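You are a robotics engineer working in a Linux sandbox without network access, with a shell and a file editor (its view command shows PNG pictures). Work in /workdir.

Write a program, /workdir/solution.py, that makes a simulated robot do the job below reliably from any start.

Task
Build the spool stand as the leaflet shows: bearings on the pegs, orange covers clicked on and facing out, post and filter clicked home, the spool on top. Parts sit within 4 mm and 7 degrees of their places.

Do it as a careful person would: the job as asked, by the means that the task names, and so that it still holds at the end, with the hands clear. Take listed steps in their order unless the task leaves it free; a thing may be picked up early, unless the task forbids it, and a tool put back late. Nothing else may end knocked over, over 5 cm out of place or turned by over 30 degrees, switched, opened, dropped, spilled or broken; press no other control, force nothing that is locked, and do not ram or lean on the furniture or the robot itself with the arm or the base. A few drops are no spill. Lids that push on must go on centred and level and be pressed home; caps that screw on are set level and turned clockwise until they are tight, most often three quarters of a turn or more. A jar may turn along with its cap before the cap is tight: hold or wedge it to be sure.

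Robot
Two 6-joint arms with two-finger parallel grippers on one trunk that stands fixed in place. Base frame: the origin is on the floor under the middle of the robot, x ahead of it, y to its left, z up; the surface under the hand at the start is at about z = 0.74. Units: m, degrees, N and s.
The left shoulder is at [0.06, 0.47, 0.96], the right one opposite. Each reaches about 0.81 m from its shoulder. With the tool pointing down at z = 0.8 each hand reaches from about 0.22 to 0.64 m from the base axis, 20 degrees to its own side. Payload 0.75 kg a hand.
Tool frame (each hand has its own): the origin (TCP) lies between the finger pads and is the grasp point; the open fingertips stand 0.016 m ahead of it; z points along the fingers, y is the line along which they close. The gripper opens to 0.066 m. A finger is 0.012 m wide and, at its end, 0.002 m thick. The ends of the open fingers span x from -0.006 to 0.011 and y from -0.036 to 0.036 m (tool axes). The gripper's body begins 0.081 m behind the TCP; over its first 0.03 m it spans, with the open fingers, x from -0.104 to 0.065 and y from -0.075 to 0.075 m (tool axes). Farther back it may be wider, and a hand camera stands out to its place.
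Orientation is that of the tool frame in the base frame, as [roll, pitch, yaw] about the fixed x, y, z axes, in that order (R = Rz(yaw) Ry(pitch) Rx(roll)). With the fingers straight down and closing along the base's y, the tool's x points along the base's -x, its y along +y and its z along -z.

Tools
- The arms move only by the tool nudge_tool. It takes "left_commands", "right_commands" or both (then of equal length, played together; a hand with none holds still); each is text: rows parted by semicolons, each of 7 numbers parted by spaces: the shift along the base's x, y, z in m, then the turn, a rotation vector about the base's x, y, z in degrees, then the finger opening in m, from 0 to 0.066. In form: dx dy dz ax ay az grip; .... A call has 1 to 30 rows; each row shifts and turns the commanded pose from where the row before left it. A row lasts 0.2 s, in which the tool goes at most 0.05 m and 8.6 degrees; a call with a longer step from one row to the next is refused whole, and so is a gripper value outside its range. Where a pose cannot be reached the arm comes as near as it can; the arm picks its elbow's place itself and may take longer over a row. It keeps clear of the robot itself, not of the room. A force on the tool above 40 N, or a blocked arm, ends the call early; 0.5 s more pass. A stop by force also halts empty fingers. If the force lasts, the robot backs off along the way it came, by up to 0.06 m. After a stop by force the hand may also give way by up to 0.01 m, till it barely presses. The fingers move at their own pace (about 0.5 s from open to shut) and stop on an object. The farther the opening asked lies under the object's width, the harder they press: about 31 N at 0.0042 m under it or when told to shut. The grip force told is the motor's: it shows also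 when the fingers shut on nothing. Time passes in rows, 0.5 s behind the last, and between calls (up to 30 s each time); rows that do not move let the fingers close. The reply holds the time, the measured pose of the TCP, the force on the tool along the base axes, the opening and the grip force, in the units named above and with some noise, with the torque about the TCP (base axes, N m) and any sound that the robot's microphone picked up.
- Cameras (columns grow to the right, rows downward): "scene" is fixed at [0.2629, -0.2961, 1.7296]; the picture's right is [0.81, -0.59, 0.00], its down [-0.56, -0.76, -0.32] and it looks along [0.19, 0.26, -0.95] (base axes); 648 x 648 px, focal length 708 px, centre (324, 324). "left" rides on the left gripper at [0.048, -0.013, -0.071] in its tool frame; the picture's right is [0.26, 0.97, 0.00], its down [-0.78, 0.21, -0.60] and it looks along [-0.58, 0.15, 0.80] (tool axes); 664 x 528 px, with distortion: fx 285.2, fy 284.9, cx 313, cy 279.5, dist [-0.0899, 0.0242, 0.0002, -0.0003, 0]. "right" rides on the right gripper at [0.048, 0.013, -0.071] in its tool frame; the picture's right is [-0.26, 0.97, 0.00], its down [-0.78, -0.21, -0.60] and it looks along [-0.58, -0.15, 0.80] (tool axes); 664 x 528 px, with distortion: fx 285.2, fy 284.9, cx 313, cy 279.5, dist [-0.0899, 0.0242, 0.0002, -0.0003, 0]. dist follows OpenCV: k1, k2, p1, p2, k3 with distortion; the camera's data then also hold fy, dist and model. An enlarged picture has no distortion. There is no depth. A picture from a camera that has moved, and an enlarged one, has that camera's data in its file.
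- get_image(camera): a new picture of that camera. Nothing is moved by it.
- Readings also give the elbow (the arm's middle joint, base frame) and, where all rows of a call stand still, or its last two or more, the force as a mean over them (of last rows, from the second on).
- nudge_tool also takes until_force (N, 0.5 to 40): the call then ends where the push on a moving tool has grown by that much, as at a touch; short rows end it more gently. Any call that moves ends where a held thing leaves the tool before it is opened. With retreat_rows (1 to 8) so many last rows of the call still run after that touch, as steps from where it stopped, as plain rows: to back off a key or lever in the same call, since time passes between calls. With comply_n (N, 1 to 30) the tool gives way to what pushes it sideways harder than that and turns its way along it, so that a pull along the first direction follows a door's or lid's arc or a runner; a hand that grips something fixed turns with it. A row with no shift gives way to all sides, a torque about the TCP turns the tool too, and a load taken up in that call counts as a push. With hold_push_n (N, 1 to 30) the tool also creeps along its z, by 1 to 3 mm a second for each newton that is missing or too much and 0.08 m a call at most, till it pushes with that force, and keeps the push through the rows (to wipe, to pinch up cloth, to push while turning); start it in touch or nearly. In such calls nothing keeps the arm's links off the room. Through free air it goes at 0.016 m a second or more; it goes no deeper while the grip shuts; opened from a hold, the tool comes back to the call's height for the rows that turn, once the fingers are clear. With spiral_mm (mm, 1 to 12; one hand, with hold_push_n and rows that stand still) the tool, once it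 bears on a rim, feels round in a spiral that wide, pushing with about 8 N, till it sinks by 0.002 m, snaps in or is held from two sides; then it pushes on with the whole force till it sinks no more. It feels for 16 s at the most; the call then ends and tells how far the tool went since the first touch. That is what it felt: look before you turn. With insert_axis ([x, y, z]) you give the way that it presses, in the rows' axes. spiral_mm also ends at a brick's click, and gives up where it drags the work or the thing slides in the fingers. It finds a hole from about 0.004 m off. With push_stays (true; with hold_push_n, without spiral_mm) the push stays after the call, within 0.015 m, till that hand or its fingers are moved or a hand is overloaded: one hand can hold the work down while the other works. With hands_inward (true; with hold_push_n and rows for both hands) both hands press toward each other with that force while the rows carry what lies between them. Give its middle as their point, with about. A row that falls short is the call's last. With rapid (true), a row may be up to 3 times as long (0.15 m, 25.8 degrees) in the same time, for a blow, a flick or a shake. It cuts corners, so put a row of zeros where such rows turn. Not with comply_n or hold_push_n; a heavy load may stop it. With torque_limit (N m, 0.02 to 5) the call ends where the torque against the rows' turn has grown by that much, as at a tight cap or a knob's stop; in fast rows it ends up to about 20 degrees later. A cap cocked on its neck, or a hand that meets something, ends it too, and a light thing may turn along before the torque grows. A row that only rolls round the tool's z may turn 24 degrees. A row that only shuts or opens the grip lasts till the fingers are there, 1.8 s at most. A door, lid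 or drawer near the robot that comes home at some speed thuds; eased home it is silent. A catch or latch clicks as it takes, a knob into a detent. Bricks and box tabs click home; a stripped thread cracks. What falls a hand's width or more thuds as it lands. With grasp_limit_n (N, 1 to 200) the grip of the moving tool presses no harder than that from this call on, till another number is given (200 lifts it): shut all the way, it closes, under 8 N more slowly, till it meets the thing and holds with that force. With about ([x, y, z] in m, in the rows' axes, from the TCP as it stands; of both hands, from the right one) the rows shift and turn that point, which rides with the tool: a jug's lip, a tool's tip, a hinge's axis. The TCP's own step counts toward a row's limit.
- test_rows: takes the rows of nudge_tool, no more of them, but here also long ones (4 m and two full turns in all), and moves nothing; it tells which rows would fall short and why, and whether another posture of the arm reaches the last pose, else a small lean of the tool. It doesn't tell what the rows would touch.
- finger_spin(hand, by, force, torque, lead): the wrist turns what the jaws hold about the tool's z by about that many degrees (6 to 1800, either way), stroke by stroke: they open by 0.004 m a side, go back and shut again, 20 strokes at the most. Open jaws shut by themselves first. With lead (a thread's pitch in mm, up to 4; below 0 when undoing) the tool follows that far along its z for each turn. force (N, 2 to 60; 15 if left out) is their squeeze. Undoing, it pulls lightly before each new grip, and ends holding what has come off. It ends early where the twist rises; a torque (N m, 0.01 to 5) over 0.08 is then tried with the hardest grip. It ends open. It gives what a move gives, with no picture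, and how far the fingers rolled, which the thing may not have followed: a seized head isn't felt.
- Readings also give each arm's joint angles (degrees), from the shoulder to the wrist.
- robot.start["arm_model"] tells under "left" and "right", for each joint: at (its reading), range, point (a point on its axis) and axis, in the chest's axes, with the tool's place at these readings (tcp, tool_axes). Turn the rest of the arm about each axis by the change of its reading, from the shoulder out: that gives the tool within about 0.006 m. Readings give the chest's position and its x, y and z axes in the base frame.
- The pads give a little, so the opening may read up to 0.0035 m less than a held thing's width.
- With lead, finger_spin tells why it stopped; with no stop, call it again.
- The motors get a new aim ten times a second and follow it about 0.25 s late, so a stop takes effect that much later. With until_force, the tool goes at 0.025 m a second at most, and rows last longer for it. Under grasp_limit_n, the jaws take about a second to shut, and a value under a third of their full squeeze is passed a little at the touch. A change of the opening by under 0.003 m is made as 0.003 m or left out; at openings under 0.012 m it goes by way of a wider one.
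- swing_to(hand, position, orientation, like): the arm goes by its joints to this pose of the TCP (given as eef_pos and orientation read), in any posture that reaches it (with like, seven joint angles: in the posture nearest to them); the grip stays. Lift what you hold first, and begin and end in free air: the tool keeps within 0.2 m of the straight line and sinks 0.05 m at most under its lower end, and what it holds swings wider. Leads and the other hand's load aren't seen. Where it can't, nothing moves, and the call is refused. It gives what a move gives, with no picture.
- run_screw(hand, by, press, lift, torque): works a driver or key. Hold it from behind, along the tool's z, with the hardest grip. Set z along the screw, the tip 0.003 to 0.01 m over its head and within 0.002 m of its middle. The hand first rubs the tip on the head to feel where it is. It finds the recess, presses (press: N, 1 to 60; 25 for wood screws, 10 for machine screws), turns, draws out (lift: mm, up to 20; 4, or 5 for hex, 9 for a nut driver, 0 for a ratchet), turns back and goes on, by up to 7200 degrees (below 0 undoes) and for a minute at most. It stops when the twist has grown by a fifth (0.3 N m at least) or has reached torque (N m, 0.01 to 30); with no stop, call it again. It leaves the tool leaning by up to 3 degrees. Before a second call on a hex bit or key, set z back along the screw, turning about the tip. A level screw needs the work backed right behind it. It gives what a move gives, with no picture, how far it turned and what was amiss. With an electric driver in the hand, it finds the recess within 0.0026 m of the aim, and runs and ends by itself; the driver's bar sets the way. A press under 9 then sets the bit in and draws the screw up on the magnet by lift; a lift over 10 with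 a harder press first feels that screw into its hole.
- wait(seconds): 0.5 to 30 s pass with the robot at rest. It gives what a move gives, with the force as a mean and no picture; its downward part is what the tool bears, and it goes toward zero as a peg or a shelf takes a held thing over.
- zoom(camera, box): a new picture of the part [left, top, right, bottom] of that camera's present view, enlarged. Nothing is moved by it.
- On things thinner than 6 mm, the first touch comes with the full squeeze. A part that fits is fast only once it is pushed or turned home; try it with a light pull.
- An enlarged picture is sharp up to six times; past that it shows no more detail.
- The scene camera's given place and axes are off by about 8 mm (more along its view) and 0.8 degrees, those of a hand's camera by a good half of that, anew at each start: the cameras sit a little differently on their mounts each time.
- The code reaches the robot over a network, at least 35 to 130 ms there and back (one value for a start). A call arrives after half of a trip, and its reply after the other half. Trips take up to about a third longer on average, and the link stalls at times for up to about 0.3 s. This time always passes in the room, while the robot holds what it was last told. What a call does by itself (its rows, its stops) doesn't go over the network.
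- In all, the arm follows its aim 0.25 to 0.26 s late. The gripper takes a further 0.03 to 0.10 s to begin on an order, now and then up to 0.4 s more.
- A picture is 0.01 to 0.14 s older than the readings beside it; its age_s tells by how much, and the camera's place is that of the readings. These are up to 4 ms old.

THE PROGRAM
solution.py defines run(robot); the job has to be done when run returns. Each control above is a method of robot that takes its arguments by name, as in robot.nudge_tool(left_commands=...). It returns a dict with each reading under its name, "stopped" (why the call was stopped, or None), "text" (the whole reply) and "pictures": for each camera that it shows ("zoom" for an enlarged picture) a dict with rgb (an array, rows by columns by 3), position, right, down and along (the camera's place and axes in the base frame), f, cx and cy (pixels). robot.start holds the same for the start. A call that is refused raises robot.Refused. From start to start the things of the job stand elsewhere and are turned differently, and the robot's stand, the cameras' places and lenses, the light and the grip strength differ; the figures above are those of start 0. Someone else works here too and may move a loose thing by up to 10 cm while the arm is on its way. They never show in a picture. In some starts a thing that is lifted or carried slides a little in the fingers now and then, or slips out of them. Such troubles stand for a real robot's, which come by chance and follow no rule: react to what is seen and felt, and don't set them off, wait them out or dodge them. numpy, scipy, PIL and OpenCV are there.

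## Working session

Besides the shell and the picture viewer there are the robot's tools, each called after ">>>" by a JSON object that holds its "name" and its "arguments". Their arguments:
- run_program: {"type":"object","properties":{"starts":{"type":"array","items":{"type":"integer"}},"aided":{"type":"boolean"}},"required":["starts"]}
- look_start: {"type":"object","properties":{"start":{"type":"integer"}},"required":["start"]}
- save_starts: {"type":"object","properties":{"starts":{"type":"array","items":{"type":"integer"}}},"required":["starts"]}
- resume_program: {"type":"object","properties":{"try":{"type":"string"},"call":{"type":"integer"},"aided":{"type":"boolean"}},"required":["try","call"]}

Start 0 reads:
t: 0.0
left_eef_pos: [0.3174, 0.1561, 1.0536]
left_orientation: [179.3, -0.5, 179.9]
left_ft_force: [0.6, 0.4, 0.9]
left_moment: [0.05, 0.03, 0.05]
left_width: 0.0659
left_gripper_force: 0.1
left_joint angles: [50.7, 9.7, 0.0, 78.9, 0.0, 92.3, 50.5]
left_elbow: [0.129, 0.3859, 1.2459]
right_eef_pos: [0.3181, -0.152, 1.0683]
right_orientation: [-179.3, -0.5, -179.8]
right_ft_force: [0.6, -0.4, -0.3]
right_moment: [-0.05, 0.03, 0.0]
right_width: 0.0659
right_gripper_force: 0.1
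right_joint angles: [50.9, 10.6, 0.0, 74.9, 0.0, 95.4, 50.7]
right_elbow: [0.1321, -0.3819, 1.2441]
chest position: [-0.0001, 0.0, 0.96]
chest axes: [[1.0, 0.0004, 0.0], [-0.0004, 1.0, 0.0], [0.0, 0.0, 1.0]]
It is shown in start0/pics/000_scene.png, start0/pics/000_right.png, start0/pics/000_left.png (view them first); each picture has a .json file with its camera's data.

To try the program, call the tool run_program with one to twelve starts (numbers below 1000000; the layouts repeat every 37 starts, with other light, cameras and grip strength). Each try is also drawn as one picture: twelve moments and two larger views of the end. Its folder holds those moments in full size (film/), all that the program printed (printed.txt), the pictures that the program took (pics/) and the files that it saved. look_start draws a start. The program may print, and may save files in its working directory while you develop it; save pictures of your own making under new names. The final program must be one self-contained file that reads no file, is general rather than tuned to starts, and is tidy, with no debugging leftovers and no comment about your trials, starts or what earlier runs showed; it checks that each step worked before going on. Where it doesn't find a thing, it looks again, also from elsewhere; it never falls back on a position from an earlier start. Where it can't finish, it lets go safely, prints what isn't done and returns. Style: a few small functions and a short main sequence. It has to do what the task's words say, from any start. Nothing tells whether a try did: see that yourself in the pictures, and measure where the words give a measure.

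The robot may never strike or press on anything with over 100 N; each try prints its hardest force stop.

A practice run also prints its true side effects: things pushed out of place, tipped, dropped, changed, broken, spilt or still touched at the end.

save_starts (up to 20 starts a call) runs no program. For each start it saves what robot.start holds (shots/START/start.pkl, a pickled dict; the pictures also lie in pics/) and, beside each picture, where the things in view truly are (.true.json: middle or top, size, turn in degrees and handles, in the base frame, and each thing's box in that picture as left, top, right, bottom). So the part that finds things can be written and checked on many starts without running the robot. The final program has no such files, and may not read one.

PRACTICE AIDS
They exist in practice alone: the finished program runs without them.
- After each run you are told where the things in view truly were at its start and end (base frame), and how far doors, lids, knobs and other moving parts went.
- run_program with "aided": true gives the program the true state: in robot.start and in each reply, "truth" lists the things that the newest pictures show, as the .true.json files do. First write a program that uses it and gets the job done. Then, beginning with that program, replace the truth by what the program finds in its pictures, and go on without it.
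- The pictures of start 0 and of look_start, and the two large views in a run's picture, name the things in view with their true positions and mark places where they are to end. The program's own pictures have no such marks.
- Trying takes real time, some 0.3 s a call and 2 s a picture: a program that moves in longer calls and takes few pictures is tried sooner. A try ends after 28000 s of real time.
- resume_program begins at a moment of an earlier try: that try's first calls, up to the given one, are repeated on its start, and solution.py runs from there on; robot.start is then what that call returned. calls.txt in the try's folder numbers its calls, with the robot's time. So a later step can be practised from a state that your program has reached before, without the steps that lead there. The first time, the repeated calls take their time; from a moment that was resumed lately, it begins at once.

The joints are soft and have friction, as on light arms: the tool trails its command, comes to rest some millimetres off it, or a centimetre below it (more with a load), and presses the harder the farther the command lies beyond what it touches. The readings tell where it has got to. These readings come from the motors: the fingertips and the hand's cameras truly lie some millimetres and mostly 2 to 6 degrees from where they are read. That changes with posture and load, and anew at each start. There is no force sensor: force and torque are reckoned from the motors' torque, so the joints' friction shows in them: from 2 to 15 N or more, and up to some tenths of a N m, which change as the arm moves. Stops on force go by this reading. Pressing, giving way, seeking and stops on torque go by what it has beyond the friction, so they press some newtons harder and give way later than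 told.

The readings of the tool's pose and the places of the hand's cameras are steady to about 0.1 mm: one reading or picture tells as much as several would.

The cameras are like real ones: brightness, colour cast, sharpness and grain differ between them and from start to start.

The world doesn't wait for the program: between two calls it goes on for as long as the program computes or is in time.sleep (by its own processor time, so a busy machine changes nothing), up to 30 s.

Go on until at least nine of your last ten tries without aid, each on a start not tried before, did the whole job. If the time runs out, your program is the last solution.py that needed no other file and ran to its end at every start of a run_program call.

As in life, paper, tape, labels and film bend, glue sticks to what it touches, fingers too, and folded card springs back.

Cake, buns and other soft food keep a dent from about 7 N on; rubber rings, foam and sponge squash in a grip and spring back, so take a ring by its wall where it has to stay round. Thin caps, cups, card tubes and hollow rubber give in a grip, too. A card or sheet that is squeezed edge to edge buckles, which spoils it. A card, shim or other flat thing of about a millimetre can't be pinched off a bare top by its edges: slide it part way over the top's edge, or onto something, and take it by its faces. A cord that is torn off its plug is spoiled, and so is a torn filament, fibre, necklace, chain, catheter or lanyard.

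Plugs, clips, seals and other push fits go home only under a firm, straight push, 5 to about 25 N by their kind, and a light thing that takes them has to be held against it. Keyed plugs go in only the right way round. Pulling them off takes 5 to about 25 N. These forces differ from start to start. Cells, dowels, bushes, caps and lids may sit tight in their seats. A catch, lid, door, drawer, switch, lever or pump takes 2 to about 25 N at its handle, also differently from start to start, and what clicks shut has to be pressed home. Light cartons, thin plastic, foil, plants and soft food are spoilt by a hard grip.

```bash
cd /workdir; ls -laR . | head -50; cat start0/pics/*.json; nproc; python3 -c "import cv2, scipy, numpy; print(cv2.__version__, scipy.__version__, numpy.__version__)"
```

```text
.:
total 16
drwxr-xr-x  4 agent agent 4096 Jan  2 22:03 .
drwxr-xr-x 22 root  root  4096 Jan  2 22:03 ..
drwxr-xr-x  2 agent agent 4096 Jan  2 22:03 pics
drwxr-xr-x  3 agent agent 4096 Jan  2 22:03 start0

./pics:
total 8
drwxr-xr-x 2 agent agent 4096 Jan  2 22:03 .
drwxr-xr-x 4 agent agent 4096 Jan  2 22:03 ..

./start0:
total 12
drwxr-xr-x 3 agent agent 4096 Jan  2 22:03 .
drwxr-xr-x 4 agent agent 4096 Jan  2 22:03 ..
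drwxr-xr-x 2 agent agent 4096 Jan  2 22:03 pics

./start0/pics:
total 1672
drwxr-xr-x 2 agent agent   4096 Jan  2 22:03 .
drwxr-xr-x 3 agent agent   4096 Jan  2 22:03 ..
-rw-r--r-- 1 agent agent    273 Jan  1  1970 000_left.json
-rw-r--r-- 1 agent agent 529884 Jan  1  1970 000_left.png
-rw-r--r-- 1 agent agent    276 Jan  1  1970 000_right.json
-rw-r--r-- 1 agent agent 543228 Jan  1  1970 000_right.png
-rw-r--r-- 1 agent agent    199 Jan  1  1970 000_scene.json
-rw-r--r-- 1 agent agent 612494 Jan  1  1970 000_scene.png
{"position": [0.2696, 0.1412, 1.1258], "right": [-0.2545, 0.967, 0.014], "down": [0.781, 0.197, 0.5927], "along": [0.5703, 0.1618, -0.8053], "f": 285.2, "cx": 313.0, "cy": 279.5, "fy": 284.9, "dist": [-0.0899, 0.0242, 0.0002, -0.0003, 0], "model": "radial", "age_s": 0.062}{"position": [0.2705, -0.1385, 1.1383], "right": [0.251, 0.9678, -0.0133], "down": [0.7824, -0.1948, 0.5916], "along": [0.57, -0.159, -0.8061], "f": 285.2, "cx": 313.0, "cy": 279.5, "fy": 284.9, "dist": [-0.0899, 0.0242, 0.0002, -0.0003, 0], "model": "radial", "age_s": 0.072}{"position": [0.2629, -0.2961, 1.7296], "right": [0.8068, -0.5909, 0.0], "down": [-0.5592, -0.7636, -0.3228], "along": [0.1907, 0.2604, -0.9465], "f": 707.5, "cx": 324.0, "cy": 324.0, "age_s": 0.074}2
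4.12.0 1.16.1 2.3.5
```

View /workdir/start0/pics/000_scene.png

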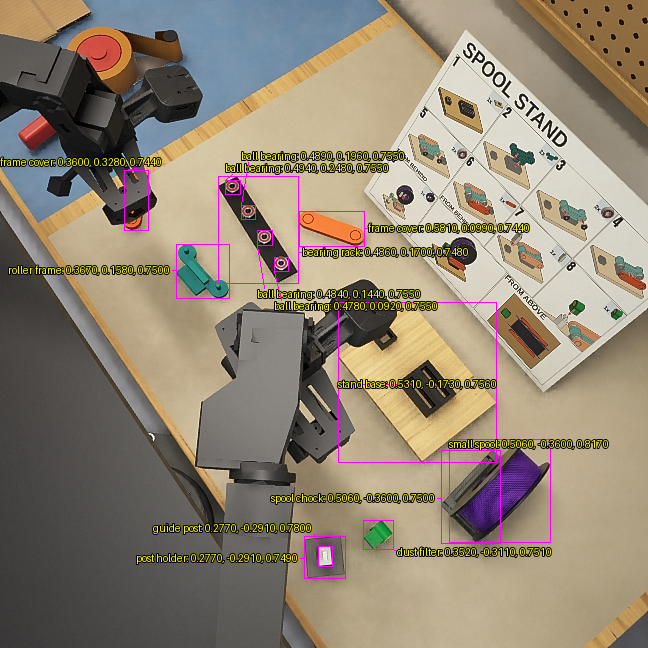

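View /workdir/start0/pics/000_right.png

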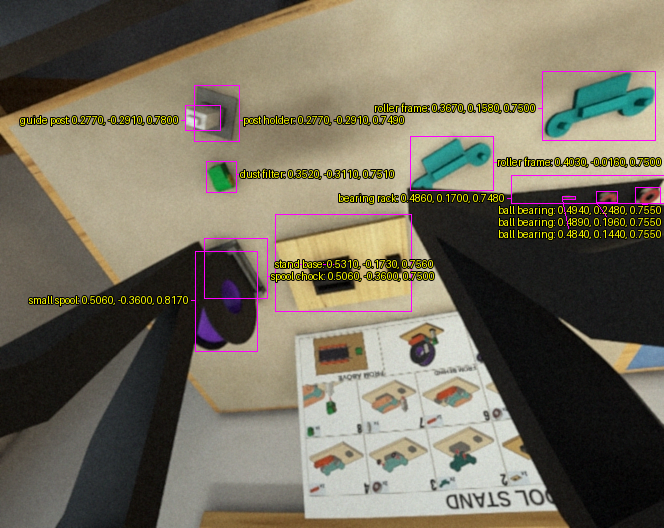

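View /workdir/start0/pics/000_left.png

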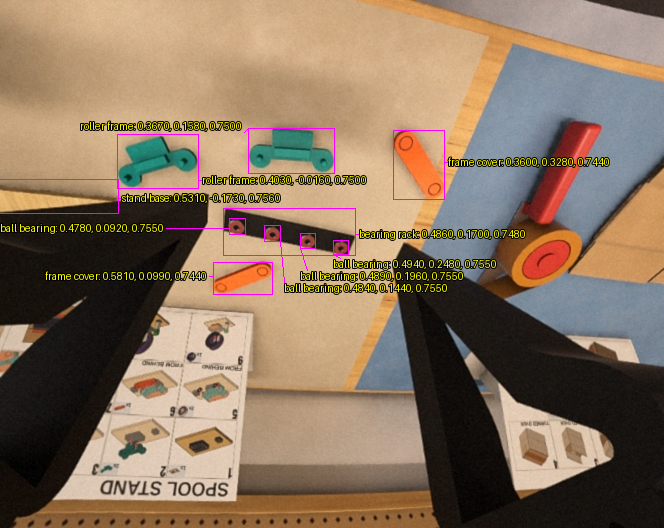

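>>> {"name": "save_starts", "arguments": {"starts": [0,1,2,3,4,5,6,7,8,9,10,11,12,13,14,15,16,17,18,19]}}

```text
shots/0: start.pkl, pics/000_scene.true.json, pics/000_right.true.json, pics/000_left.true.json
shots/1: start.pkl, pics/000_scene.true.json, pics/000_right.true.json, pics/000_left.true.json
shots/2: start.pkl, pics/000_scene.true.json, pics/000_right.true.json, pics/000_left.true.json
shots/3: start.pkl, pics/000_scene.true.json, pics/000_right.true.json, pics/000_left.true.json
shots/4: start.pkl, pics/000_scene.true.json, pics/000_right.true.json, pics/000_left.true.json
shots/5: start.pkl, pics/000_scene.true.json, pics/000_right.true.json, pics/000_left.true.json
shots/6: start.pkl, pics/000_scene.true.json, pics/000_right.true.json, pics/000_left.true.json
shots/7: start.pkl, pics/000_scene.true.json, pics/000_right.true.json, pics/000_left.true.json
shots/8: start.pkl, pics/000_scene.true.json, pics/000_right.true.json, pics/000_left.true.json
shots/9: start.pkl, pics/000_scene.true.json, pics/000_right.true.json, pics/000_left.true.json
shots/10: start.pkl, pics/000_scene.true.json, pics/000_right.true.json, pics/000_left.true.json
shots/11: start.pkl, pics/000_scene.true.json, pics/000_right.true.json, pics/000_left.true.json
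shots/12: start.pkl, pics/000_scene.true.json, pics/000_right.true.json, pics/000_left.true.json
shots/13: start.pkl, pics/000_scene.true.json, pics/000_right.true.json, pics/000_left.true.json
shots/14: start.pkl, pics/000_scene.true.json, pics/000_right.true.json, pics/000_left.true.json
shots/15: start.pkl, pics/000_scene.true.json, pics/000_right.true.json, pics/000_left.true.json
shots/16: start.pkl, pics/000_scene.true.json, pics/000_right.true.json, pics/000_left.true.json
shots/17: start.pkl, pics/000_scene.true.json, pics/000_right.true.json, pics/000_left.true.json
shots/18: start.pkl, pics/000_scene.true.json, pics/000_right.true.json, pics/000_left.true.json
shots/19: start.pkl, pics/000_scene.true.json, pics/000_right.true.json, pics/000_left.true.json
```

```bash
cd /workdir; cat > solution.py <<'EOF'
import numpy as np
from PIL import Image
def run(robot):
    print({k:v for k,v in robot.start.items() if k not in ('pictures',)})
    boxes = {'leaf':[360,25,648,395],'l1':[420,40,560,180],'l2':[490,100,630,240],'l3':[520,190,648,320],'l4':[370,110,500,240],'l5':[420,180,550,310],'l6':[470,260,600,390],
      'base':[335,295,505,465],'spool':[430,430,560,560],'post':[295,500,405,610],'frame':[160,220,260,320],'rack':[205,170,325,290],'cover':[285,180,375,270]}
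    for k,b in boxes.items():
        r = robot.zoom(camera='scene', box=b)
        p = r['pictures']['zoom']
        print(k, p['rgb'].shape, {a:v for a,v in p.items() if a!='rgb'})
        Image.fromarray(p['rgb']).save('z_%s.png'%k)
    print(r['text'])
EOF
```

```text
(no output)
```

>>> {"name": "run_program", "arguments": {"starts": [0], "aided": true}}

```text
start 0: the program ran to its end; ended at 3 s after 13 calls; force stops 0; side effects: none; picture: runs/002_start0/film.png
truly, at the start (base frame, m): stand base middle [0.531, -0.173, 0.756], turned -180.0 degrees; roller frame middle [0.403, -0.016, 0.75], turned -68.0 degrees; ball bearing middle [0.494, 0.248, 0.755], turned -96.0 degrees; ball bearing middle [0.489, 0.196, 0.755], turned -96.0 degrees; roller frame middle [0.367, 0.158, 0.75], turned -85.0 degrees; ball bearing middle [0.484, 0.144, 0.755], turned -96.0 degrees; ball bearing middle [0.478, 0.092, 0.755], turned -96.0 degrees; small spool middle [0.506, -0.36, 0.817], turned 8.0 degrees; frame cover middle [0.36, 0.328, 0.744], turned -129.0 degrees; frame cover middle [0.581, 0.099, 0.744], turned -58.0 degrees; guide post middle [0.277, -0.291, 0.78], turned -121.0 degrees; dust filter middle [0.352, -0.311, 0.751], turned 4.0 degrees; bearing rack middle [0.486, 0.17, 0.748], turned -96.0 degrees; post holder middle [0.277, -0.291, 0.749], turned -121.0 degrees; spool chock middle [0.506, -0.36, 0.75], turned -82.0 degrees
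truly, at the end (base frame, m): stand base middle [0.531, -0.173, 0.756], turned -180.0 degrees; roller frame middle [0.403, -0.016, 0.75], turned -68.0 degrees; ball bearing middle [0.494, 0.248, 0.755], turned -96.0 degrees; ball bearing middle [0.489, 0.196, 0.755], turned -96.0 degrees; roller frame middle [0.367, 0.158, 0.75], turned -85.0 degrees; ball bearing middle [0.484, 0.144, 0.755], turned -96.0 degrees; ball bearing middle [0.478, 0.092, 0.755], turned -96.0 degrees; small spool middle [0.506, -0.36, 0.817], turned 8.0 degrees; frame cover middle [0.36, 0.328, 0.744], turned -129.0 degrees; frame cover middle [0.581, 0.099, 0.744], turned -58.0 degrees; guide post middle [0.277, -0.291, 0.78], turned -121.0 degrees; dust filter middle [0.352, -0.311, 0.751], turned 4.0 degrees; bearing rack middle [0.486, 0.17, 0.748], turned -96.0 degrees; post holder middle [0.277, -0.291, 0.749], turned -121.0 degrees; spool chock middle [0.506, -0.36, 0.75], turned -82.0 degrees
ray([-0.5592, -0.7636, -0.3228]), 'along': array([ 0.1907,  0.2604, -0.9465]), 'f': 3526.7, 'cx': -967.0, 'cy': 667.9, 'age_s': 0.064}
l4 (648, 648, 3) {'position': array([ 0.2629, -0.2961,  1.7296]), 'right': array([ 0.8068, -0.5909,  0.    ]), 'down': array([-0.5592, -0.7636, -0.3228]), 'along': array([ 0.1907,  0.2604, -0.9465]), 'f': 3526.7, 'cx': -229.3, 'cy': 1066.7, 'age_s': 0.082}
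l5 (648, 648, 3) {'position': array([ 0.2629, -0.2961,  1.7296]), 'right': array([ 0.8068, -0.5909,  0.    ]), 'down': array([-0.5592, -0.7636, -0.3228]), 'along': array([ 0.1907,  0.2604, -0.9465]), 'f': 3526.7, 'cx': -478.5, 'cy': 717.8, 'age_s': 0.089}
l6 (648, 648, 3) {'position': array([ 0.2629, -0.2961,  1.7296]), 'right': array([ 0.8068, -0.5909,  0.    ]), 'down': array([-0.5592, -0.7636, -0.3228]), 'along': array([ 0.1907,  0.2604, -0.9465]), 'f': 3526.7, 'cx': -727.8, 'cy': 319.0, 'age_s': 0.067}
base (648, 648, 3) {'position': array([ 0.2629, -0.2961,  1.7296]), 'right': array([ 0.8068, -0.5909,  0.    ]), 'down': array([-0.5592, -0.7636, -0.3228]), 'along': array([ 0.1907,  0.2604, -0.9465]), 'f': 2696.9, 'cx': -41.9, 'cy': 110.5, 'age_s': 0.095}
spool (648, 648, 3) {'position': array([ 0.2629, -0.2961,  1.7296]), 'right': array([ 0.8068, -0.5909,  0.    ]), 'down': array([-0.5592, -0.7636, -0.3228]), 'along': array([ 0.1907,  0.2604, -0.9465]), 'f': 3526.7, 'cx': -528.4, 'cy': -528.4, 'age_s': 0.076}
post (648, 648, 3) {'position': array([ 0.2629, -0.2961,  1.7296]), 'right': array([ 0.8068, -0.5909,  0.    ]), 'down': array([-0.5592, -0.7636, -0.3228]), 'along': array([ 0.1907,  0.2604, -0.9465]), 'f': 4167.9, 'cx': 170.8, 'cy': -1036.8, 'age_s': 0.09}
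frame (648, 648, 3) {'position': array([ 0.2629, -0.2961,  1.7296]), 'right': array([ 0.8068, -0.5909,  0.    ]), 'down': array([-0.5592, -0.7636, -0.3228]), 'along': array([ 0.1907,  0.2604, -0.9465]), 'f': 4584.7, 'cx': 1062.7, 'cy': 673.9, 'age_s': 0.091}
rack (648, 648, 3) {'position': array([ 0.2629, -0.2961,  1.7296]), 'right': array([ 0.8068, -0.5909,  0.    ]), 'down': array([-0.5592, -0.7636, -0.3228]), 'along': array([ 0.1907,  0.2604, -0.9465]), 'f': 3820.6, 'cx': 642.6, 'cy': 831.6, 'age_s': 0.092}
cover (648, 648, 3) {'position': array([ 0.2629, -0.2961,  1.7296]), 'right': array([ 0.8068, -0.5909,  0.    ]), 'down': array([-0.5592, -0.7636, -0.3228]), 'along': array([ 0.1907,  0.2604, -0.9465]), 'f': 5094.1, 'cx': 280.8, 'cy': 1036.8, 'age_s': 0.084}
7.20 times; it has an f, cx and cy of its own
```

```bash
cd /workdir; ls -R runs; cat runs/002_start0/printed.txt | head -c 12000; echo; cat shots/0/pics/000_scene.true.json
```

```text
runs:
002_start0

runs/002_start0:
calls.txt
film
film.png
pics
printed.txt
solution.py
z_base.png
z_cover.png
z_frame.png
z_l1.png
z_l2.png
z_l3.png
z_l4.png
z_l5.png
z_l6.png
z_leaf.png
z_post.png
z_rack.png
z_spool.png

runs/002_start0/film:
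00_0s.png
01_0s.png
02_0s.png
03_0s.png
04_0s.png
05_0s.png
06_3s.png
07_3s.png
08_3s.png
09_3s.png
10_3s.png
11_3s.png

runs/002_start0/pics:
000_left.json
000_left.png
000_right.json
000_right.png
000_scene.json
000_scene.png
001_zoom.json
001_zoom.png
002_zoom.json
002_zoom.png
003_zoom.json
003_zoom.png
004_zoom.json
004_zoom.png
005_zoom.json
005_zoom.png
006_zoom.json
006_zoom.png
007_zoom.json
007_zoom.png
008_zoom.json
008_zoom.png
009_zoom.json
009_zoom.png
010_zoom.json
010_zoom.png
011_zoom.json
011_zoom.png
012_zoom.json
012_zoom.png
013_zoom.json
013_zoom.png
{'stopped': None, 'text': 't: 0.0\nleft_eef_pos: [0.3174, 0.1561, 1.0536]\nleft_orientation: [179.3, -0.5, 179.9]\nleft_ft_force: [0.6, 0.4, 0.9]\nleft_moment: [0.05, 0.03, 0.05]\nleft_width: 0.0659\nleft_gripper_force: 0.1\nleft_joint angles: [50.7, 9.7, 0.0, 78.9, 0.0, 92.3, 50.5]\nleft_elbow: [0.129, 0.3859, 1.2459]\nright_eef_pos: [0.3181, -0.152, 1.0683]\nright_orientation: [-179.3, -0.5, -179.8]\nright_ft_force: [0.6, -0.4, -0.3]\nright_moment: [-0.05, 0.03, 0.0]\nright_width: 0.0659\nright_gripper_force: 0.1\nright_joint angles: [50.9, 10.6, 0.0, 74.9, 0.0, 95.4, 50.7]\nright_elbow: [0.1321, -0.3819, 1.2441]\nchest position: [-0.0001, 0.0, 0.96]\nchest axes: [[1.0, 0.0004, 0.0], [-0.0004, 1.0, 0.0], [0.0, 0.0, 1.0]]', 't': 0.0, 'left_eef_pos': [0.3174, 0.1561, 1.0536], 'left_orientation': [179.3, -0.5, 179.9], 'left_ft_force': [0.6, 0.4, 0.9], 'left_moment': [0.05, 0.03, 0.05], 'left_width': 0.0659, 'left_gripper_force': 0.1, 'left_joint angles': [50.7, 9.7, 0.0, 78.9, 0.0, 92.3, 50.5], 'left_elbow': [0.129, 0.3859, 1.2459], 'right_eef_pos': [0.3181, -0.152, 1.0683], 'right_orientation': [-179.3, -0.5, -179.8], 'right_ft_force': [0.6, -0.4, -0.3], 'right_moment': [-0.05, 0.03, 0.0], 'right_width':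 0.0659, 'right_gripper_force': 0.1, 'right_joint angles': [50.9, 10.6, 0.0, 74.9, 0.0, 95.4, 50.7], 'right_elbow': [0.1321, -0.3819, 1.2441], 'chest position': [-0.0001, 0.0, 0.96], 'chest axes': [[1.0, 0.0004, 0.0], [-0.0004, 1.0, 0.0], [0.0, 0.0, 1.0]], 'truth': [{'name': 'stand base', 'centre': [0.531, -0.173, 0.756], 'size': [0.14, 0.195, 0.033], 'yaw': -180.0, 'tilt': 0, 'foot_top_z': [0.74, 0.773]}, {'name': 'roller frame', 'centre': [0.403, -0.016, 0.75], 'size': [0.108, 0.048, 0.021], 'yaw': -68.0, 'tilt': 0, 'foot_top_z': [0.74, 0.76]}, {'name': 'ball bearing', 'centre': [0.494, 0.248, 0.755], 'size': [0.022, 0.022, 0.007], 'yaw': -96.0, 'tilt': 0, 'foot_top_z': [0.752, 0.759]}, {'name': 'ball bearing', 'centre': [0.489, 0.196, 0.755], 'size': [0.022, 0.022, 0.007], 'yaw': -96.0, 'tilt': 0, 'foot_top_z': [0.752, 0.759]}, {'name': 'roller frame', 'centre': [0.367, 0.158, 0.75], 'size': [0.108, 0.048, 0.021], 'yaw': -85.0, 'tilt': 0, 'foot_top_z': [0.74, 0.76]}, {'name': 'ball bearing', 'centre': [0.484, 0.144, 0.755], 'size': [0.022, 0.022, 0.007], 'yaw': -96.0, 'tilt': 0, 'foot_top_z': [0.752, 0.759]}, {'name': 'ball bearing', 'centre': [0.478, 0.092, 0.755], 'size': [0.022, 0.022, 0.007], 'yaw': -96.0, 'tilt': 0, 'foot_top_z': [0.752, 0.759]}, {'name': 'small spool', 'centre': [0.506, -0.36, 0.817], 'size': [0.14, 0.14, 0.045], 'yaw': 8.0, 'tilt': 90, 'foot_top_z': [0.747, 0.887]}, {'name': 'frame cover', 'centre': [0.36, 0.328, 0.744], 'size': [0.108, 0.028, 0.009], 'yaw': -129.0, 'tilt': 0, 'foot_top_z': [0.74, 0.749]}, {'name': 'frame cover', 'centre': [0.581, 0.099, 0.744], 'size': [0.108, 0.028, 0.009], 'yaw': -58.0, 'tilt': 0, 'foot_top_z': [0.74, 0.749]}, {'name': 'guide post', 'centre': [0.277, -0.291, 0.78], 'size': [0.022, 0.016, 0.068], 'yaw': -121.0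, 'tilt': 0, 'foot_top_z': [0.745, 0.814]}, {'name': 'dust filter', 'centre': [0.352, -0.311, 0.751], 'size': [0.022, 0.024, 0.034], 'yaw': 4.0, 'tilt': 90, 'foot_top_z': [0.74, 0.762]}, {'name': 'bearing rack', 'centre': [0.486, 0.17, 0.748], 'size': [0.196, 0.036, 0.017], 'yaw': -96.0, 'tilt': 0, 'foot_top_z': [0.74, 0.757]}, {'name': 'post holder', 'centre': [0.277, -0.291, 0.749], 'size': [0.05, 0.05, 0.019], 'yaw': -121.0, 'tilt': 0, 'foot_top_z': [0.74, 0.759]}, {'name': 'spool chock', 'centre': [0.506, -0.36, 0.75], 'size': [0.072, 0.11, 0.02], 'yaw': -82.0, 'tilt': 0, 'foot_top_z': [0.74, 0.76]}], 'arm_model': {'left': {'at': [50.7, 9.66, 0.0, 78.87, -0.04, 92.32, 50.5], 'range': [[-175.0, 175.0], [-104.0, 70.0], [0.0, 0.0], [2.0, 178.0], [-175.0, 175.0], [-105.0, 126.0], [-175.0, 175.0]], 'point': [[0.06, 0.47, -0.048], [0.06, 0.47, 0.0], [0.06, 0.47, 0.0], [0.1291, 0.3856, 0.2858], [0.2557, 0.2309, 0.2909], [0.319, 0.1535, 0.2935], [0.3181, 0.1548, 0.1887]], 'axis': [[0.0, 0.0, -1.0], [0.7738, 0.6334, 0.0], [0.0, 0.0, 0.0], [0.7738, 0.6334, 0.0], [-0.6332, 0.7736, -0.0257], [0.7738, 0.6334, 0.0006], [0.0088, -0.0118, 0.9999]], 'slides': [False, False, False, False, False, False, False], 'tcp': [0.3173, 0.1559, 0.0937], 'tool_axes': [[-1.0, 0.0026, 0.0081], [0.0027, 0.9999, 0.0117], [-0.008, 0.0118, -0.9999]]}, 'right': {'at': [50.92, 10.56, 0.0, 74.89, 0.0, 95.44, 50.66], 'range': [[-175.0, 175.0], [-104.0, 70.0], [0.0, 0.0], [2.0, 178.0], [-175.0, 175.0], [-105.0, 126.0], [-175.0, 175.0]], 'point': [[0.06, -0.47, -0.0481], [0.06, -0.47, 0.0], [0.06, -0.47, 0.0], [0.1316, -0.3819, 0.284], [0.2572, -0.2271, 0.2999], [0.3201, -0.1497, 0.3078], [0.3191, -0.151, 0.2031]], 'axis': [[0.0, 0.0, 1.0], [-0.7763, 0.6304, 0.0], [0.0, 0.0, 0.0], [-0.7763, 0.6304, 0.0], [0.6284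, 0.7738, 0.0793], [-0.7763, 0.6304, 0.0], [-0.0097, -0.012, -0.9999]], 'slides': [False, False, False, False, False, False, False], 'tcp': [0.3182, -0.1521, 0.1081], 'tool_axes': [[-1.0, -0.0037, 0.009], [-0.0038, 0.9999, -0.012], [-0.0089, -0.012, -0.9999]]}}}
leaf (648, 648, 3) {'position': array([ 0.2629, -0.2961,  1.7296]), 'right': array([ 0.8068, -0.5909,  0.    ]), 'down': array([-0.5592, -0.7636, -0.3228]), 'along': array([ 0.1907,  0.2604, -0.9465]), 'f': 1239.1, 'cx': 80.6, 'cy': 523.7, 'age_s': 0.068}
l1 (648, 648, 3) {'position': array([ 0.2629, -0.2961,  1.7296]), 'right': array([ 0.8068, -0.5909,  0.    ]), 'down': array([-0.5592, -0.7636, -0.3228]), 'along': array([ 0.1907,  0.2604, -0.9465]), 'f': 3274.8, 'cx': -444.3, 'cy': 1314.5, 'age_s': 0.085}
l2 (648, 648, 3) {'position': array([ 0.2629, -0.2961,  1.7296]), 'right': array([ 0.8068, -0.5909,  0.    ]), 'down': array([-0.5592, -0.7636, -0.3228]), 'along': array([ 0.1907,  0.2604, -0.9465]), 'f': 3274.8, 'cx': -768.3, 'cy': 1036.8, 'age_s': 0.07}
l3 (648, 648, 3) {'position': array([ 0.2629, -0.2961,  1.7296]), 'right': array([ 0.8068, -0.5909,  0.    ]), 'down': array([-0.5592, -0.7636, -0.3228]), 'along': array([ 0.1907,  0.2604, -0.9465]), 'f': 3526.7, 'cx': -967.0, 'cy': 667.9, 'age_s': 0.064}
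l4 (648, 648, 3) {'position': array([ 0.2629, -0.2961,  1.7296]), 'right': array([ 0.8068, -0.5909,  0.    ]), 'down': array([-0.5592, -0.7636, -0.3228]), 'along': array([ 0.1907,  0.2604, -0.9465]), 'f': 3526.7, 'cx': -229.3, 'cy': 1066.7, 'age_s': 0.082}
l5 (648, 648, 3) {'position': array([ 0.2629, -0.2961,  1.7296]), 'right': array([ 0.8068, -0.5909,  0.    ]), 'down': array([-0.5592, -0.7636, -0.3228]), 'along': array([ 0.1907,  0.2604, -0.9465]), 'f': 3526.7, 'cx': -478.5, 'cy': 717.8, 'age_s': 0.089}
l6 (648, 648, 3) {'position': array([ 0.2629, -0.2961,  1.7296]), 'right': array([ 0.8068, -0.5909,  0.    ]), 'down': array([-0.5592, -0.7636, -0.3228]), 'along': array([ 0.1907,  0.2604, -0.9465]), 'f': 3526.7, 'cx': -727.8, 'cy': 319.0, 'age_s': 0.067}
base (648, 648, 3) {'position': array([ 0.2629, -0.2961,  1.7296]), 'right': array([ 0.8068, -0.5909,  0.    ]), 'down': array([-0.5592, -0.7636, -0.3228]), 'along': array([ 0.1907,  0.2604, -0.9465]), 'f': 2696.9, 'cx': -41.9, 'cy': 110.5, 'age_s': 0.095}
spool (648, 648, 3) {'position': array([ 0.2629, -0.2961,  1.7296]), 'right': array([ 0.8068, -0.5909,  0.    ]), 'down': array([-0.5592, -0.7636, -0.3228]), 'along': array([ 0.1907,  0.2604, -0.9465]), 'f': 3526.7, 'cx': -528.4, 'cy': -528.4, 'age_s': 0.076}
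post (648, 648, 3) {'position': array([ 0.2629, -0.2961,  1.7296]), 'right': array([ 0.8068, -0.5909,  0.    ]), 'down': array([-0.5592, -0.7636, -0.3228]), 'along': array([ 0.1907,  0.2604, -0.9465]), 'f': 4167.9, 'cx': 170.8, 'cy': -1036.8, 'age_s': 0.09}
frame (648, 648, 3) {'position': array([ 0.2629, -0.2961,  1.7296]), 'right': array([ 0.8068, -0.5909,  0.    ]), 'down': array([-0.5592, -0.7636, -0.3228]), 'along': array([ 0.1907,  0.2604, -0.9465]), 'f': 4584.7, 'cx': 1062.7, 'cy': 673.9, 'age_s': 0.091}
rack (648, 648, 3) {'position': array([ 0.2629, -0.2961,  1.7296]), 'right': array([ 0.8068, -0.5909,  0.    ]), 'down': array([-0.5592, -0.7636, -0.3228]), 'along': array([ 0.1907,  0.2604, -0.9465]), 'f': 3820.6, 'cx': 642.6, 'cy': 831.6, 'age_s': 0.092}
cover (648, 648, 3) {'position': array([ 0.2629, -0.2961,  1.7296]), 'right': array([ 0.8068, -0.5909,  0.    ]), 'down': array([-0.5592, -0.7636, -0.3228]), 'along': array([ 0.1907,  0.2604, -0.9465]), 'f': 5094.1, 'cx': 280.8, 'cy': 1036.8, 'age_s': 0.084}
7.20 times; it has an f, cx and cy of its own

{"time_s": 0.0, "things": [{"name": "stand base", "centre": [0.531, -0.173, 0.756], "size": [0.14, 0.195, 0.033], "yaw": -180.0, "tilt": 0, "foot_top_z": [0.74, 0.773], "box": [338, 302, 496, 462]}, {"name": "roller frame", "centre": [0.403, -0.016, 0.75], "size": [0.108, 0.048, 0.021], "yaw": -68.0, "tilt": 0, "foot_top_z": [0.74, 0.76]}, {"name": "ball bearing", "centre": [0.494, 0.248, 0.755], "size": [0.022, 0.022, 0.007], "yaw": -96.0, "tilt": 0, "foot_top_z": [0.752, 0.759], "box": [225, 180, 240, 194]}, {"name": "ball bearing", "centre": [0.489, 0.196, 0.755], "size": [0.022, 0.022, 0.007], "yaw": -96.0, "tilt": 0, "foot_top_z": [0.752, 0.759], "box": [241, 205, 255, 219]}, {"name": "roller frame", "centre":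 [0.367, 0.158, 0.75], "size": [0.108, 0.048, 0.021], "yaw": -85.0, "tilt": 0, "foot_top_z": [0.74, 0.76], "box": [176, 244, 229, 298]}, {"name": "ball bearing", "centre": [0.484, 0.144, 0.755], "size": [0.022, 0.022, 0.007], "yaw": -96.0, "tilt": 0, "foot_top_z": [0.752, 0.759], "box": [257, 230, 272, 245]}, {"name": "ball bearing", "centre": [0.478, 0.092, 0.755], "size": [0.022, 0.022, 0.007], "yaw": -96.0, "tilt": 0, "foot_top_z": [0.752, 0.759], "box": [274, 257, 288, 271]}, {"name": "small spool", "centre": [0.506, -0.36, 0.817], "size": [0.14, 0.14, 0.045], "yaw": 8.0, "tilt": 90, "foot_top_z": [0.747, 0.887], "box": [449, 439, 550, 542]}, {"name": "frame cover", "centre": [0.36, 0.328, 0.744], "size": [0.108, 0.028, 0.009], "yaw": -129.0, "tilt": 0, "foot_top_z": [0.74, 0.749], "box": [124, 170, 148, 230]}, {"name": "frame cover", "centre": [0.581, 0.099, 0.744], "size": [0.108, 0.028, 0.009], "yaw": -58.0, "tilt": 0, "foot_top_z": [0.74, 0.749], "box": [299, 211, 364, 246]}, {"name": "guide post", "centre": [0.277, -0.291, 0.78], "size": [0.022, 0.016, 0.068], "yaw": -121.0, "tilt": 0, "foot_top_z": [0.745, 0.814], "box": [318, 546, 332, 566]}, {"name": "dust filter", "centre": [0.352, -0.311, 0.751], "size": [0.022, 0.024, 0.034], "yaw": 4.0, "tilt": 90, "foot_top_z": [0.74, 0.762], "box": [363, 520, 393, 549]}, {"name": "bearing rack", "centre": [0.486, 0.17, 0.748], "size": [0.196, 0.036, 0.017], "yaw": -96.0, "tilt": 0, "foot_top_z": [0.74, 0.757], "box": [218, 176, 298, 283]}, {"name": "post holder", "centre": [0.277, -0.291, 0.749], "size": [0.05, 0.05, 0.019], "yaw": -121.0, "tilt": 0, "foot_top_z": [0.74, 0.759], "box": [304, 536, 345, 578]}, {"name": "spool chock", "centre": [0.506, -0.36, 0.75], "size": [0.072, 0.11, 0.02], "yaw": -82.0, "tilt": 0, "foot_top_z":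 [0.74, 0.76], "box": [441, 450, 500, 543]}]}
```

View /workdir/runs/002_start0/z_leaf.png

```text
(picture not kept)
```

```bash
cd /workdir; mkdir -p v; cat > tools.py <<'EOF'
import numpy as np, cv2, sys
from PIL import Image
def mont(files, out, cols=3, size=None):
    ims=[Image.open(f).convert('RGB') if isinstance(f,str) else Image.fromarray(f) for f in files]
    if size: ims=[i.resize((size,int(i.height*size/i.width)), Image.LANCZOS) for i in ims]
    w=max(i.width for i in ims); h=max(i.height for i in ims)
    rows=(len(ims)+cols-1)//cols
    M=Image.new('RGB',(w*cols,h*rows))
    for k,i in enumerate(ims): M.paste(i,((k%cols)*w,(k//cols)*h))
    M.save(out)
if __name__=='__main__':
    mont(sys.argv[4:], sys.argv[1], int(sys.argv[2]), int(sys.argv[3]) or None)
EOF
cd runs/002_start0; python3 ../../tools.py ../../v/a.png 3 0 z_base.png z_spool.png z_post.png z_frame.png z_rack.png z_cover.png
```

```text
(no output)
```

View /workdir/v/a.png

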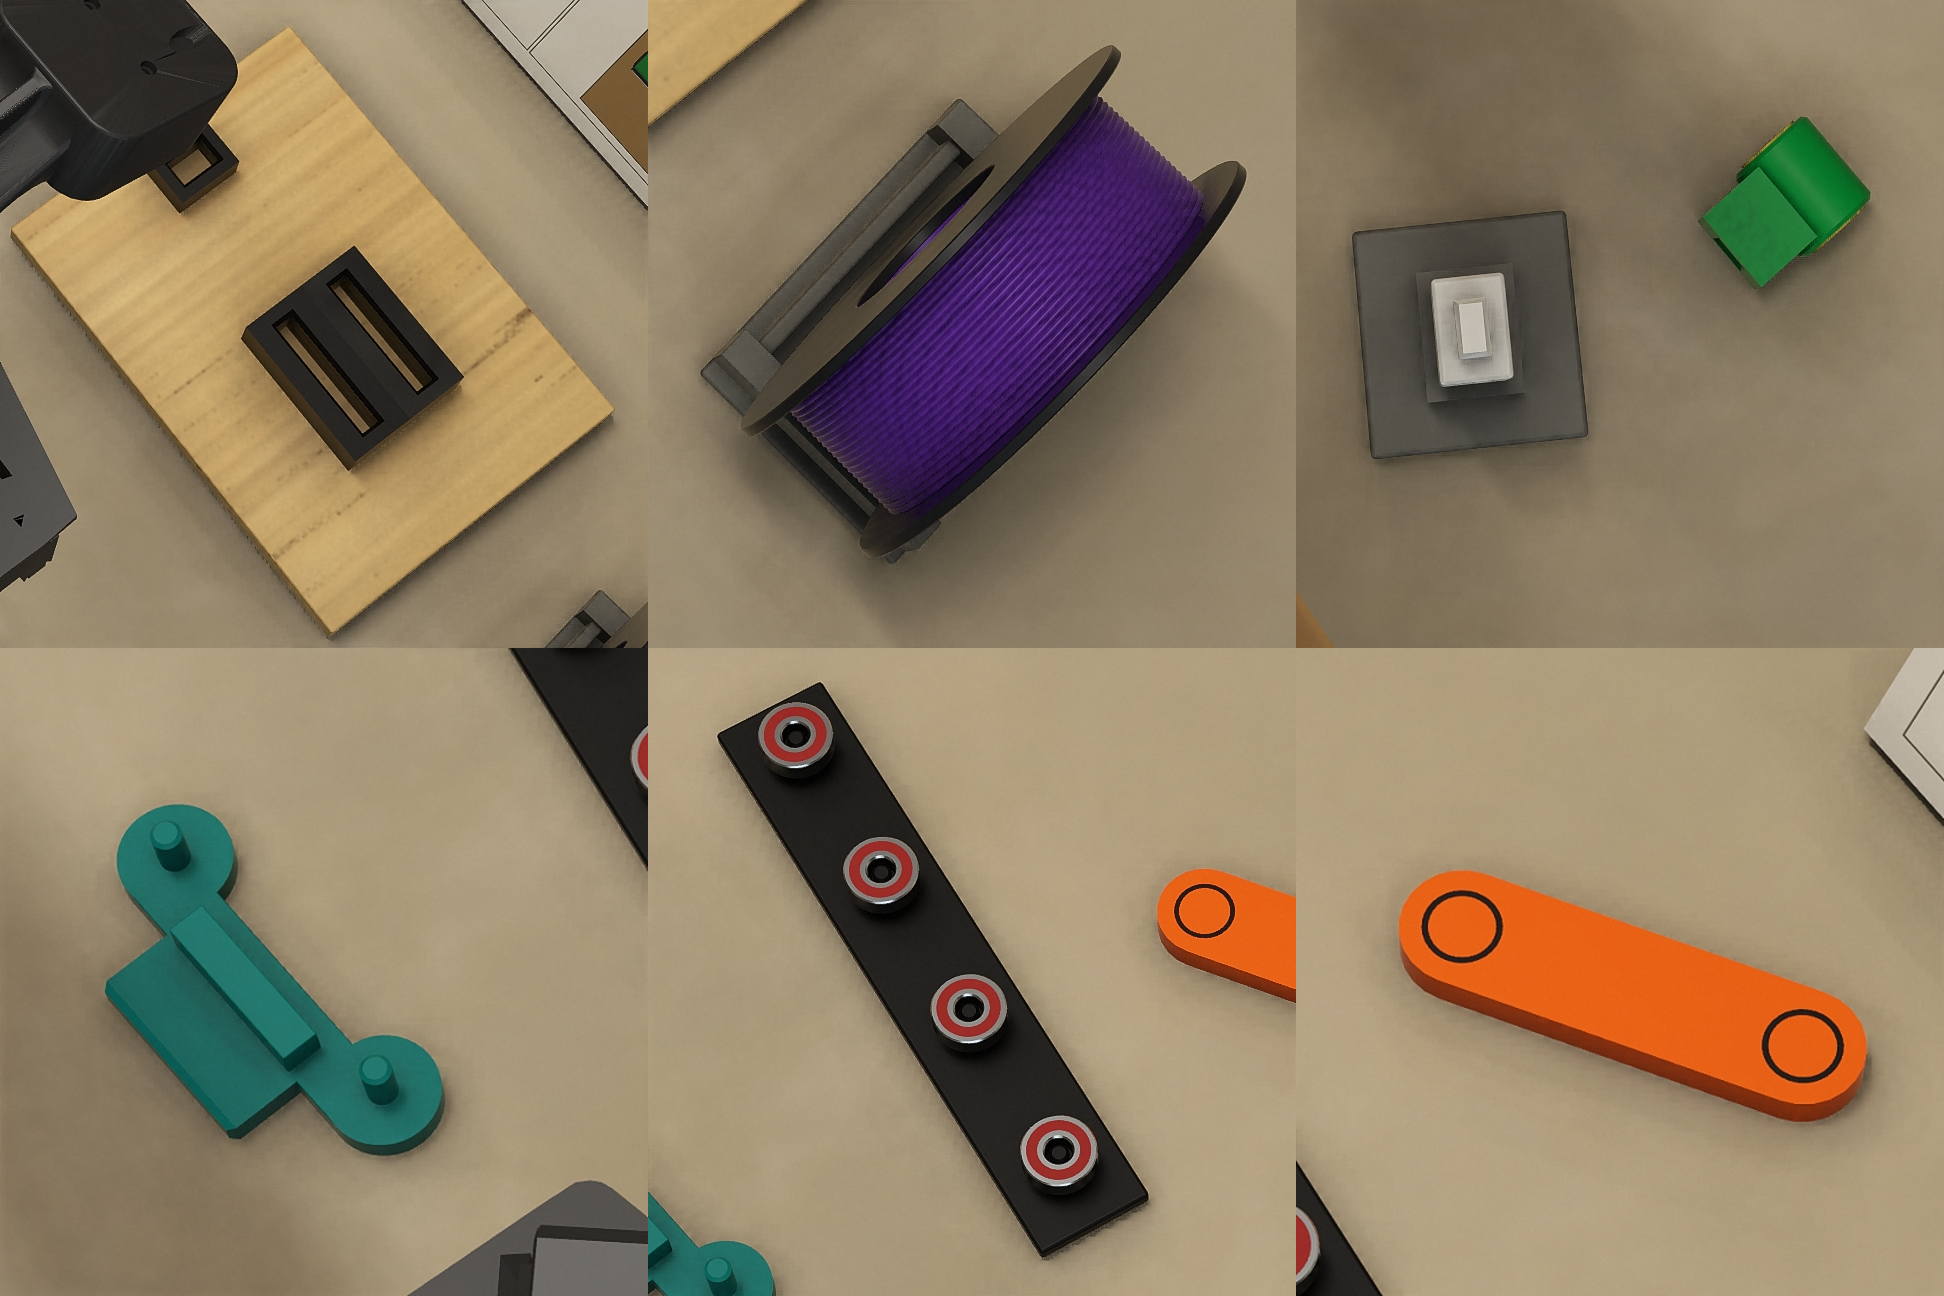

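```bash
cd /workdir; cat > v/leaf.py <<'EOF'
import cv2, numpy as np, json
from PIL import Image
d='runs/002_start0/'
# leaflet corners in the scene picture (from z_leaf): TL (330,8), BL(151,291), BR(465,642), TR off the picture
def cam(k): return json.load(open(d+'pics/%03d_zoom.json'%k))
def toscene(p,c): return ((np.array(p,float)-[c['cx'],c['cy']])/c['f']*707.5+324)
c=cam(1)
src=np.array([toscene(p,c) for p in [(330,8),(151,291),(465,642),(648,497)]])
# line intersection for TR
def L(a,b): return np.cross([*a,1],[*b,1])
tr=np.cross(L(src[0],toscene((648,311),c)),L(src[2],src[3])); tr=tr[:2]/tr[2]
src[3]=tr
W,H=2000,1500
Hm=cv2.getPerspectiveTransform(np.float32([[0,0],[0,H],[W,H],[W,0]]),np.float32(src))
out=np.zeros((H,W,3),np.uint8)
for k in range(1,8):
    c=cam(k); im=np.array(Image.open(d+'pics/%03d_zoom.png'%k).convert('RGB'))
    s=c['f']/707.5
    A=np.array([[s,0,c['cx']-324*s],[0,s,c['cy']-324*s],[0,0,1]])
    w=cv2.warpPerspective(im,A@Hm,(W,H),flags=cv2.INTER_CUBIC|cv2.WARP_INVERSE_MAP)
    m=cv2.warpPerspective(np.ones(im.shape[:2],np.uint8),A@Hm,(W,H),flags=cv2.INTER_NEAREST|cv2.WARP_INVERSE_MAP)
    m=cv2.erode(m,np.ones((7,7)))>0
    out[m]=w[m]
Image.fromarray(out).save('v/leaf.png')
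EOF
python3 v/leaf.py
```

```text
(no output)
```

View /workdir/v/leaf.png

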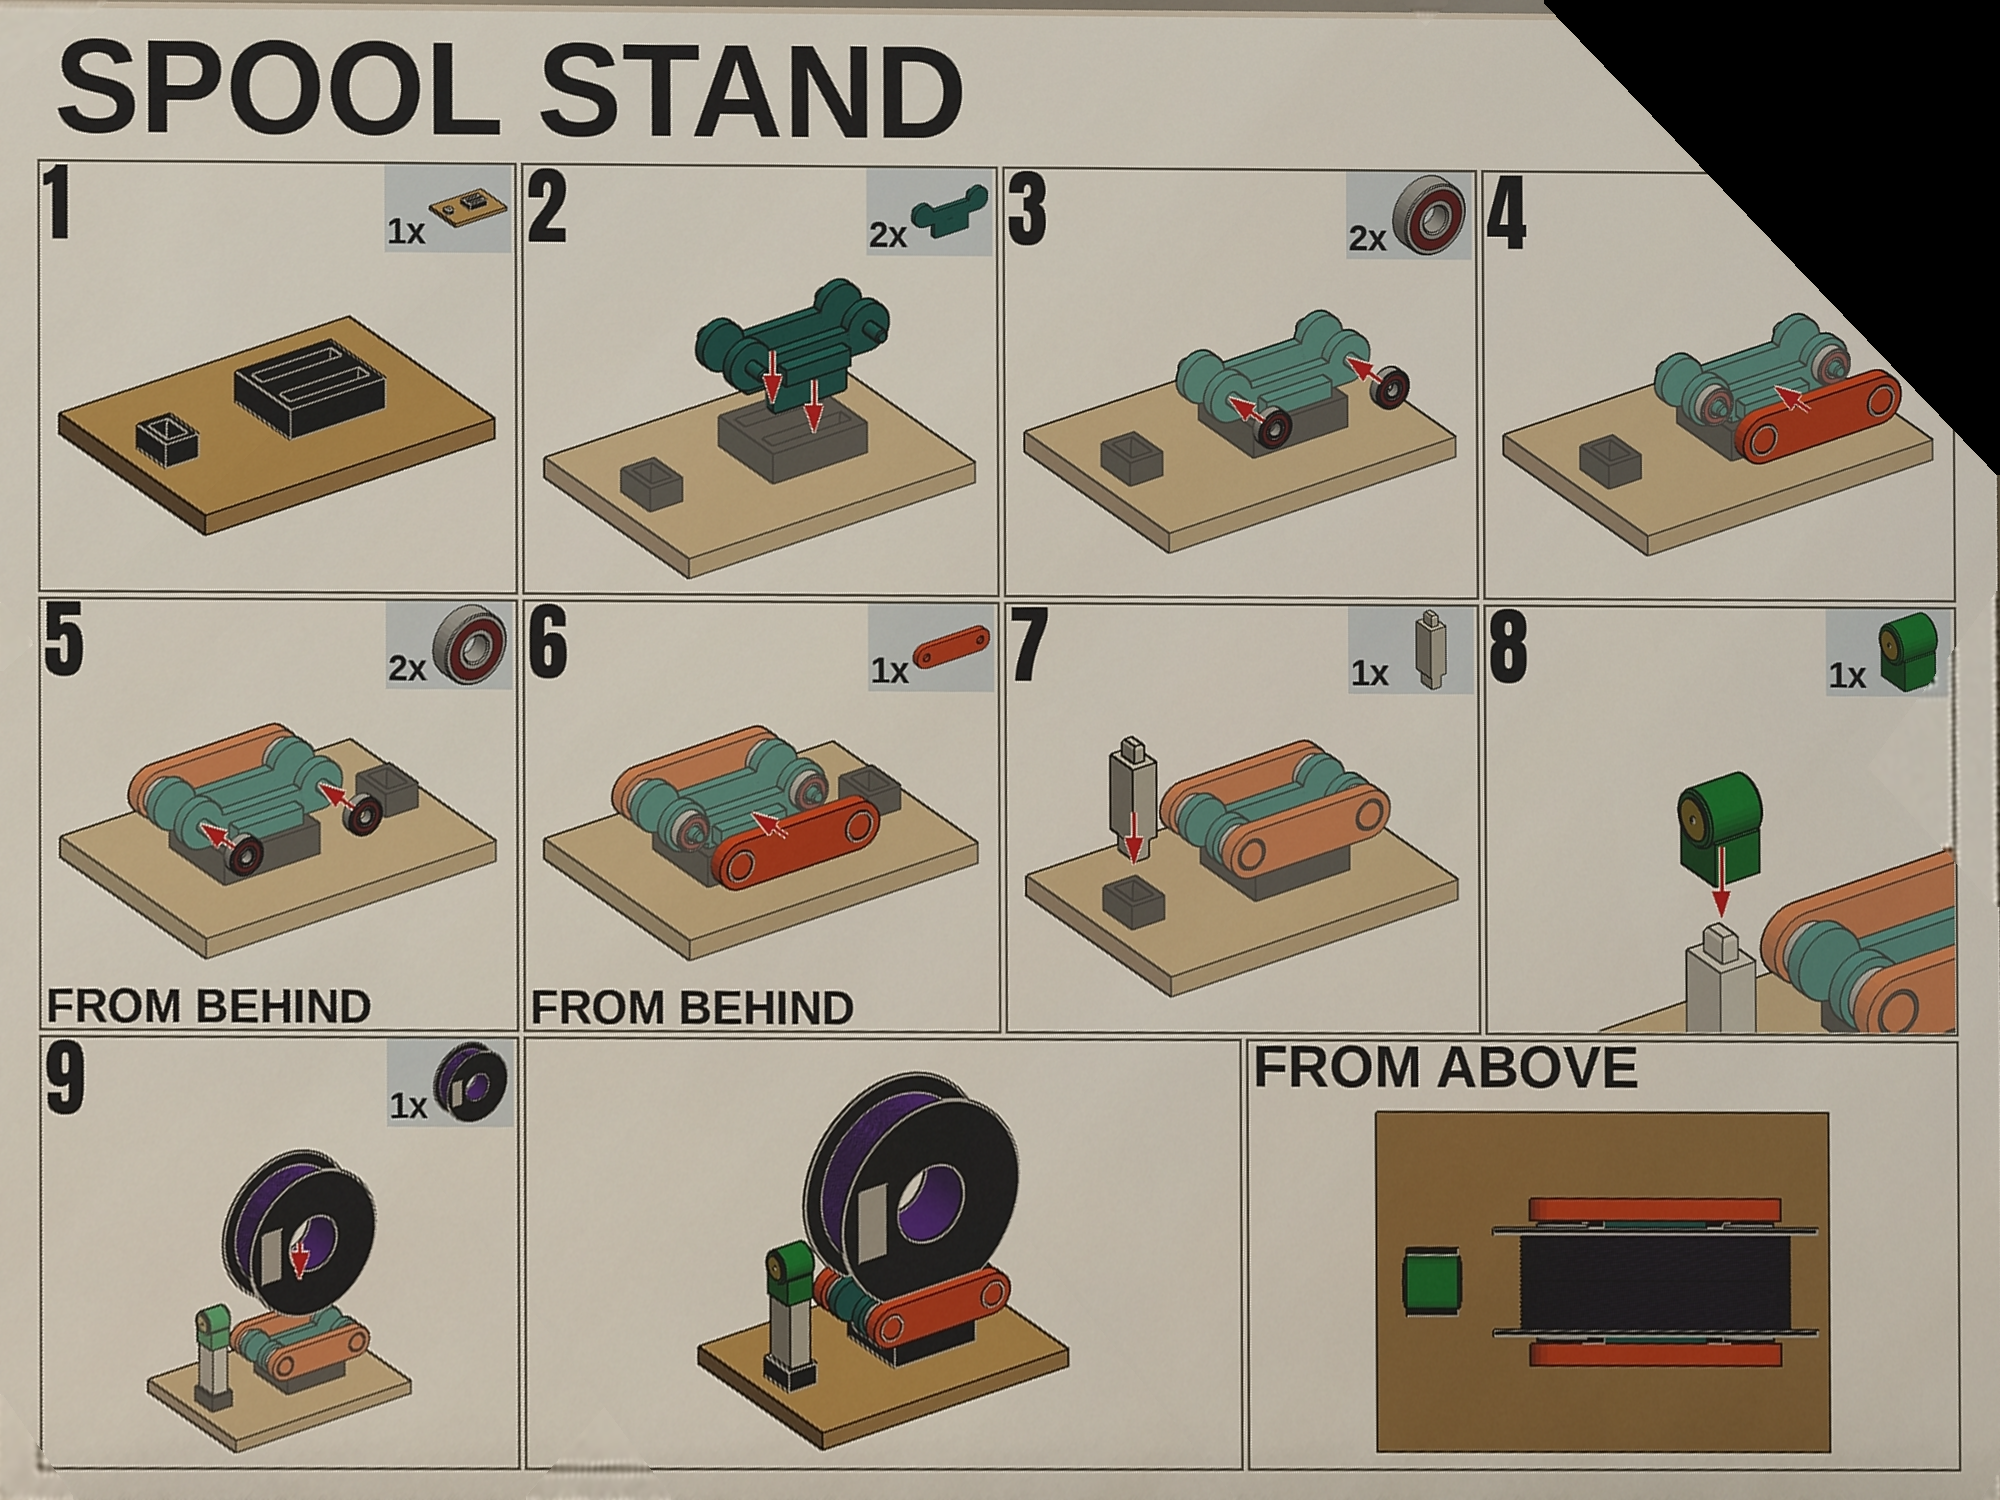

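View /workdir/runs/002_start0/film.png

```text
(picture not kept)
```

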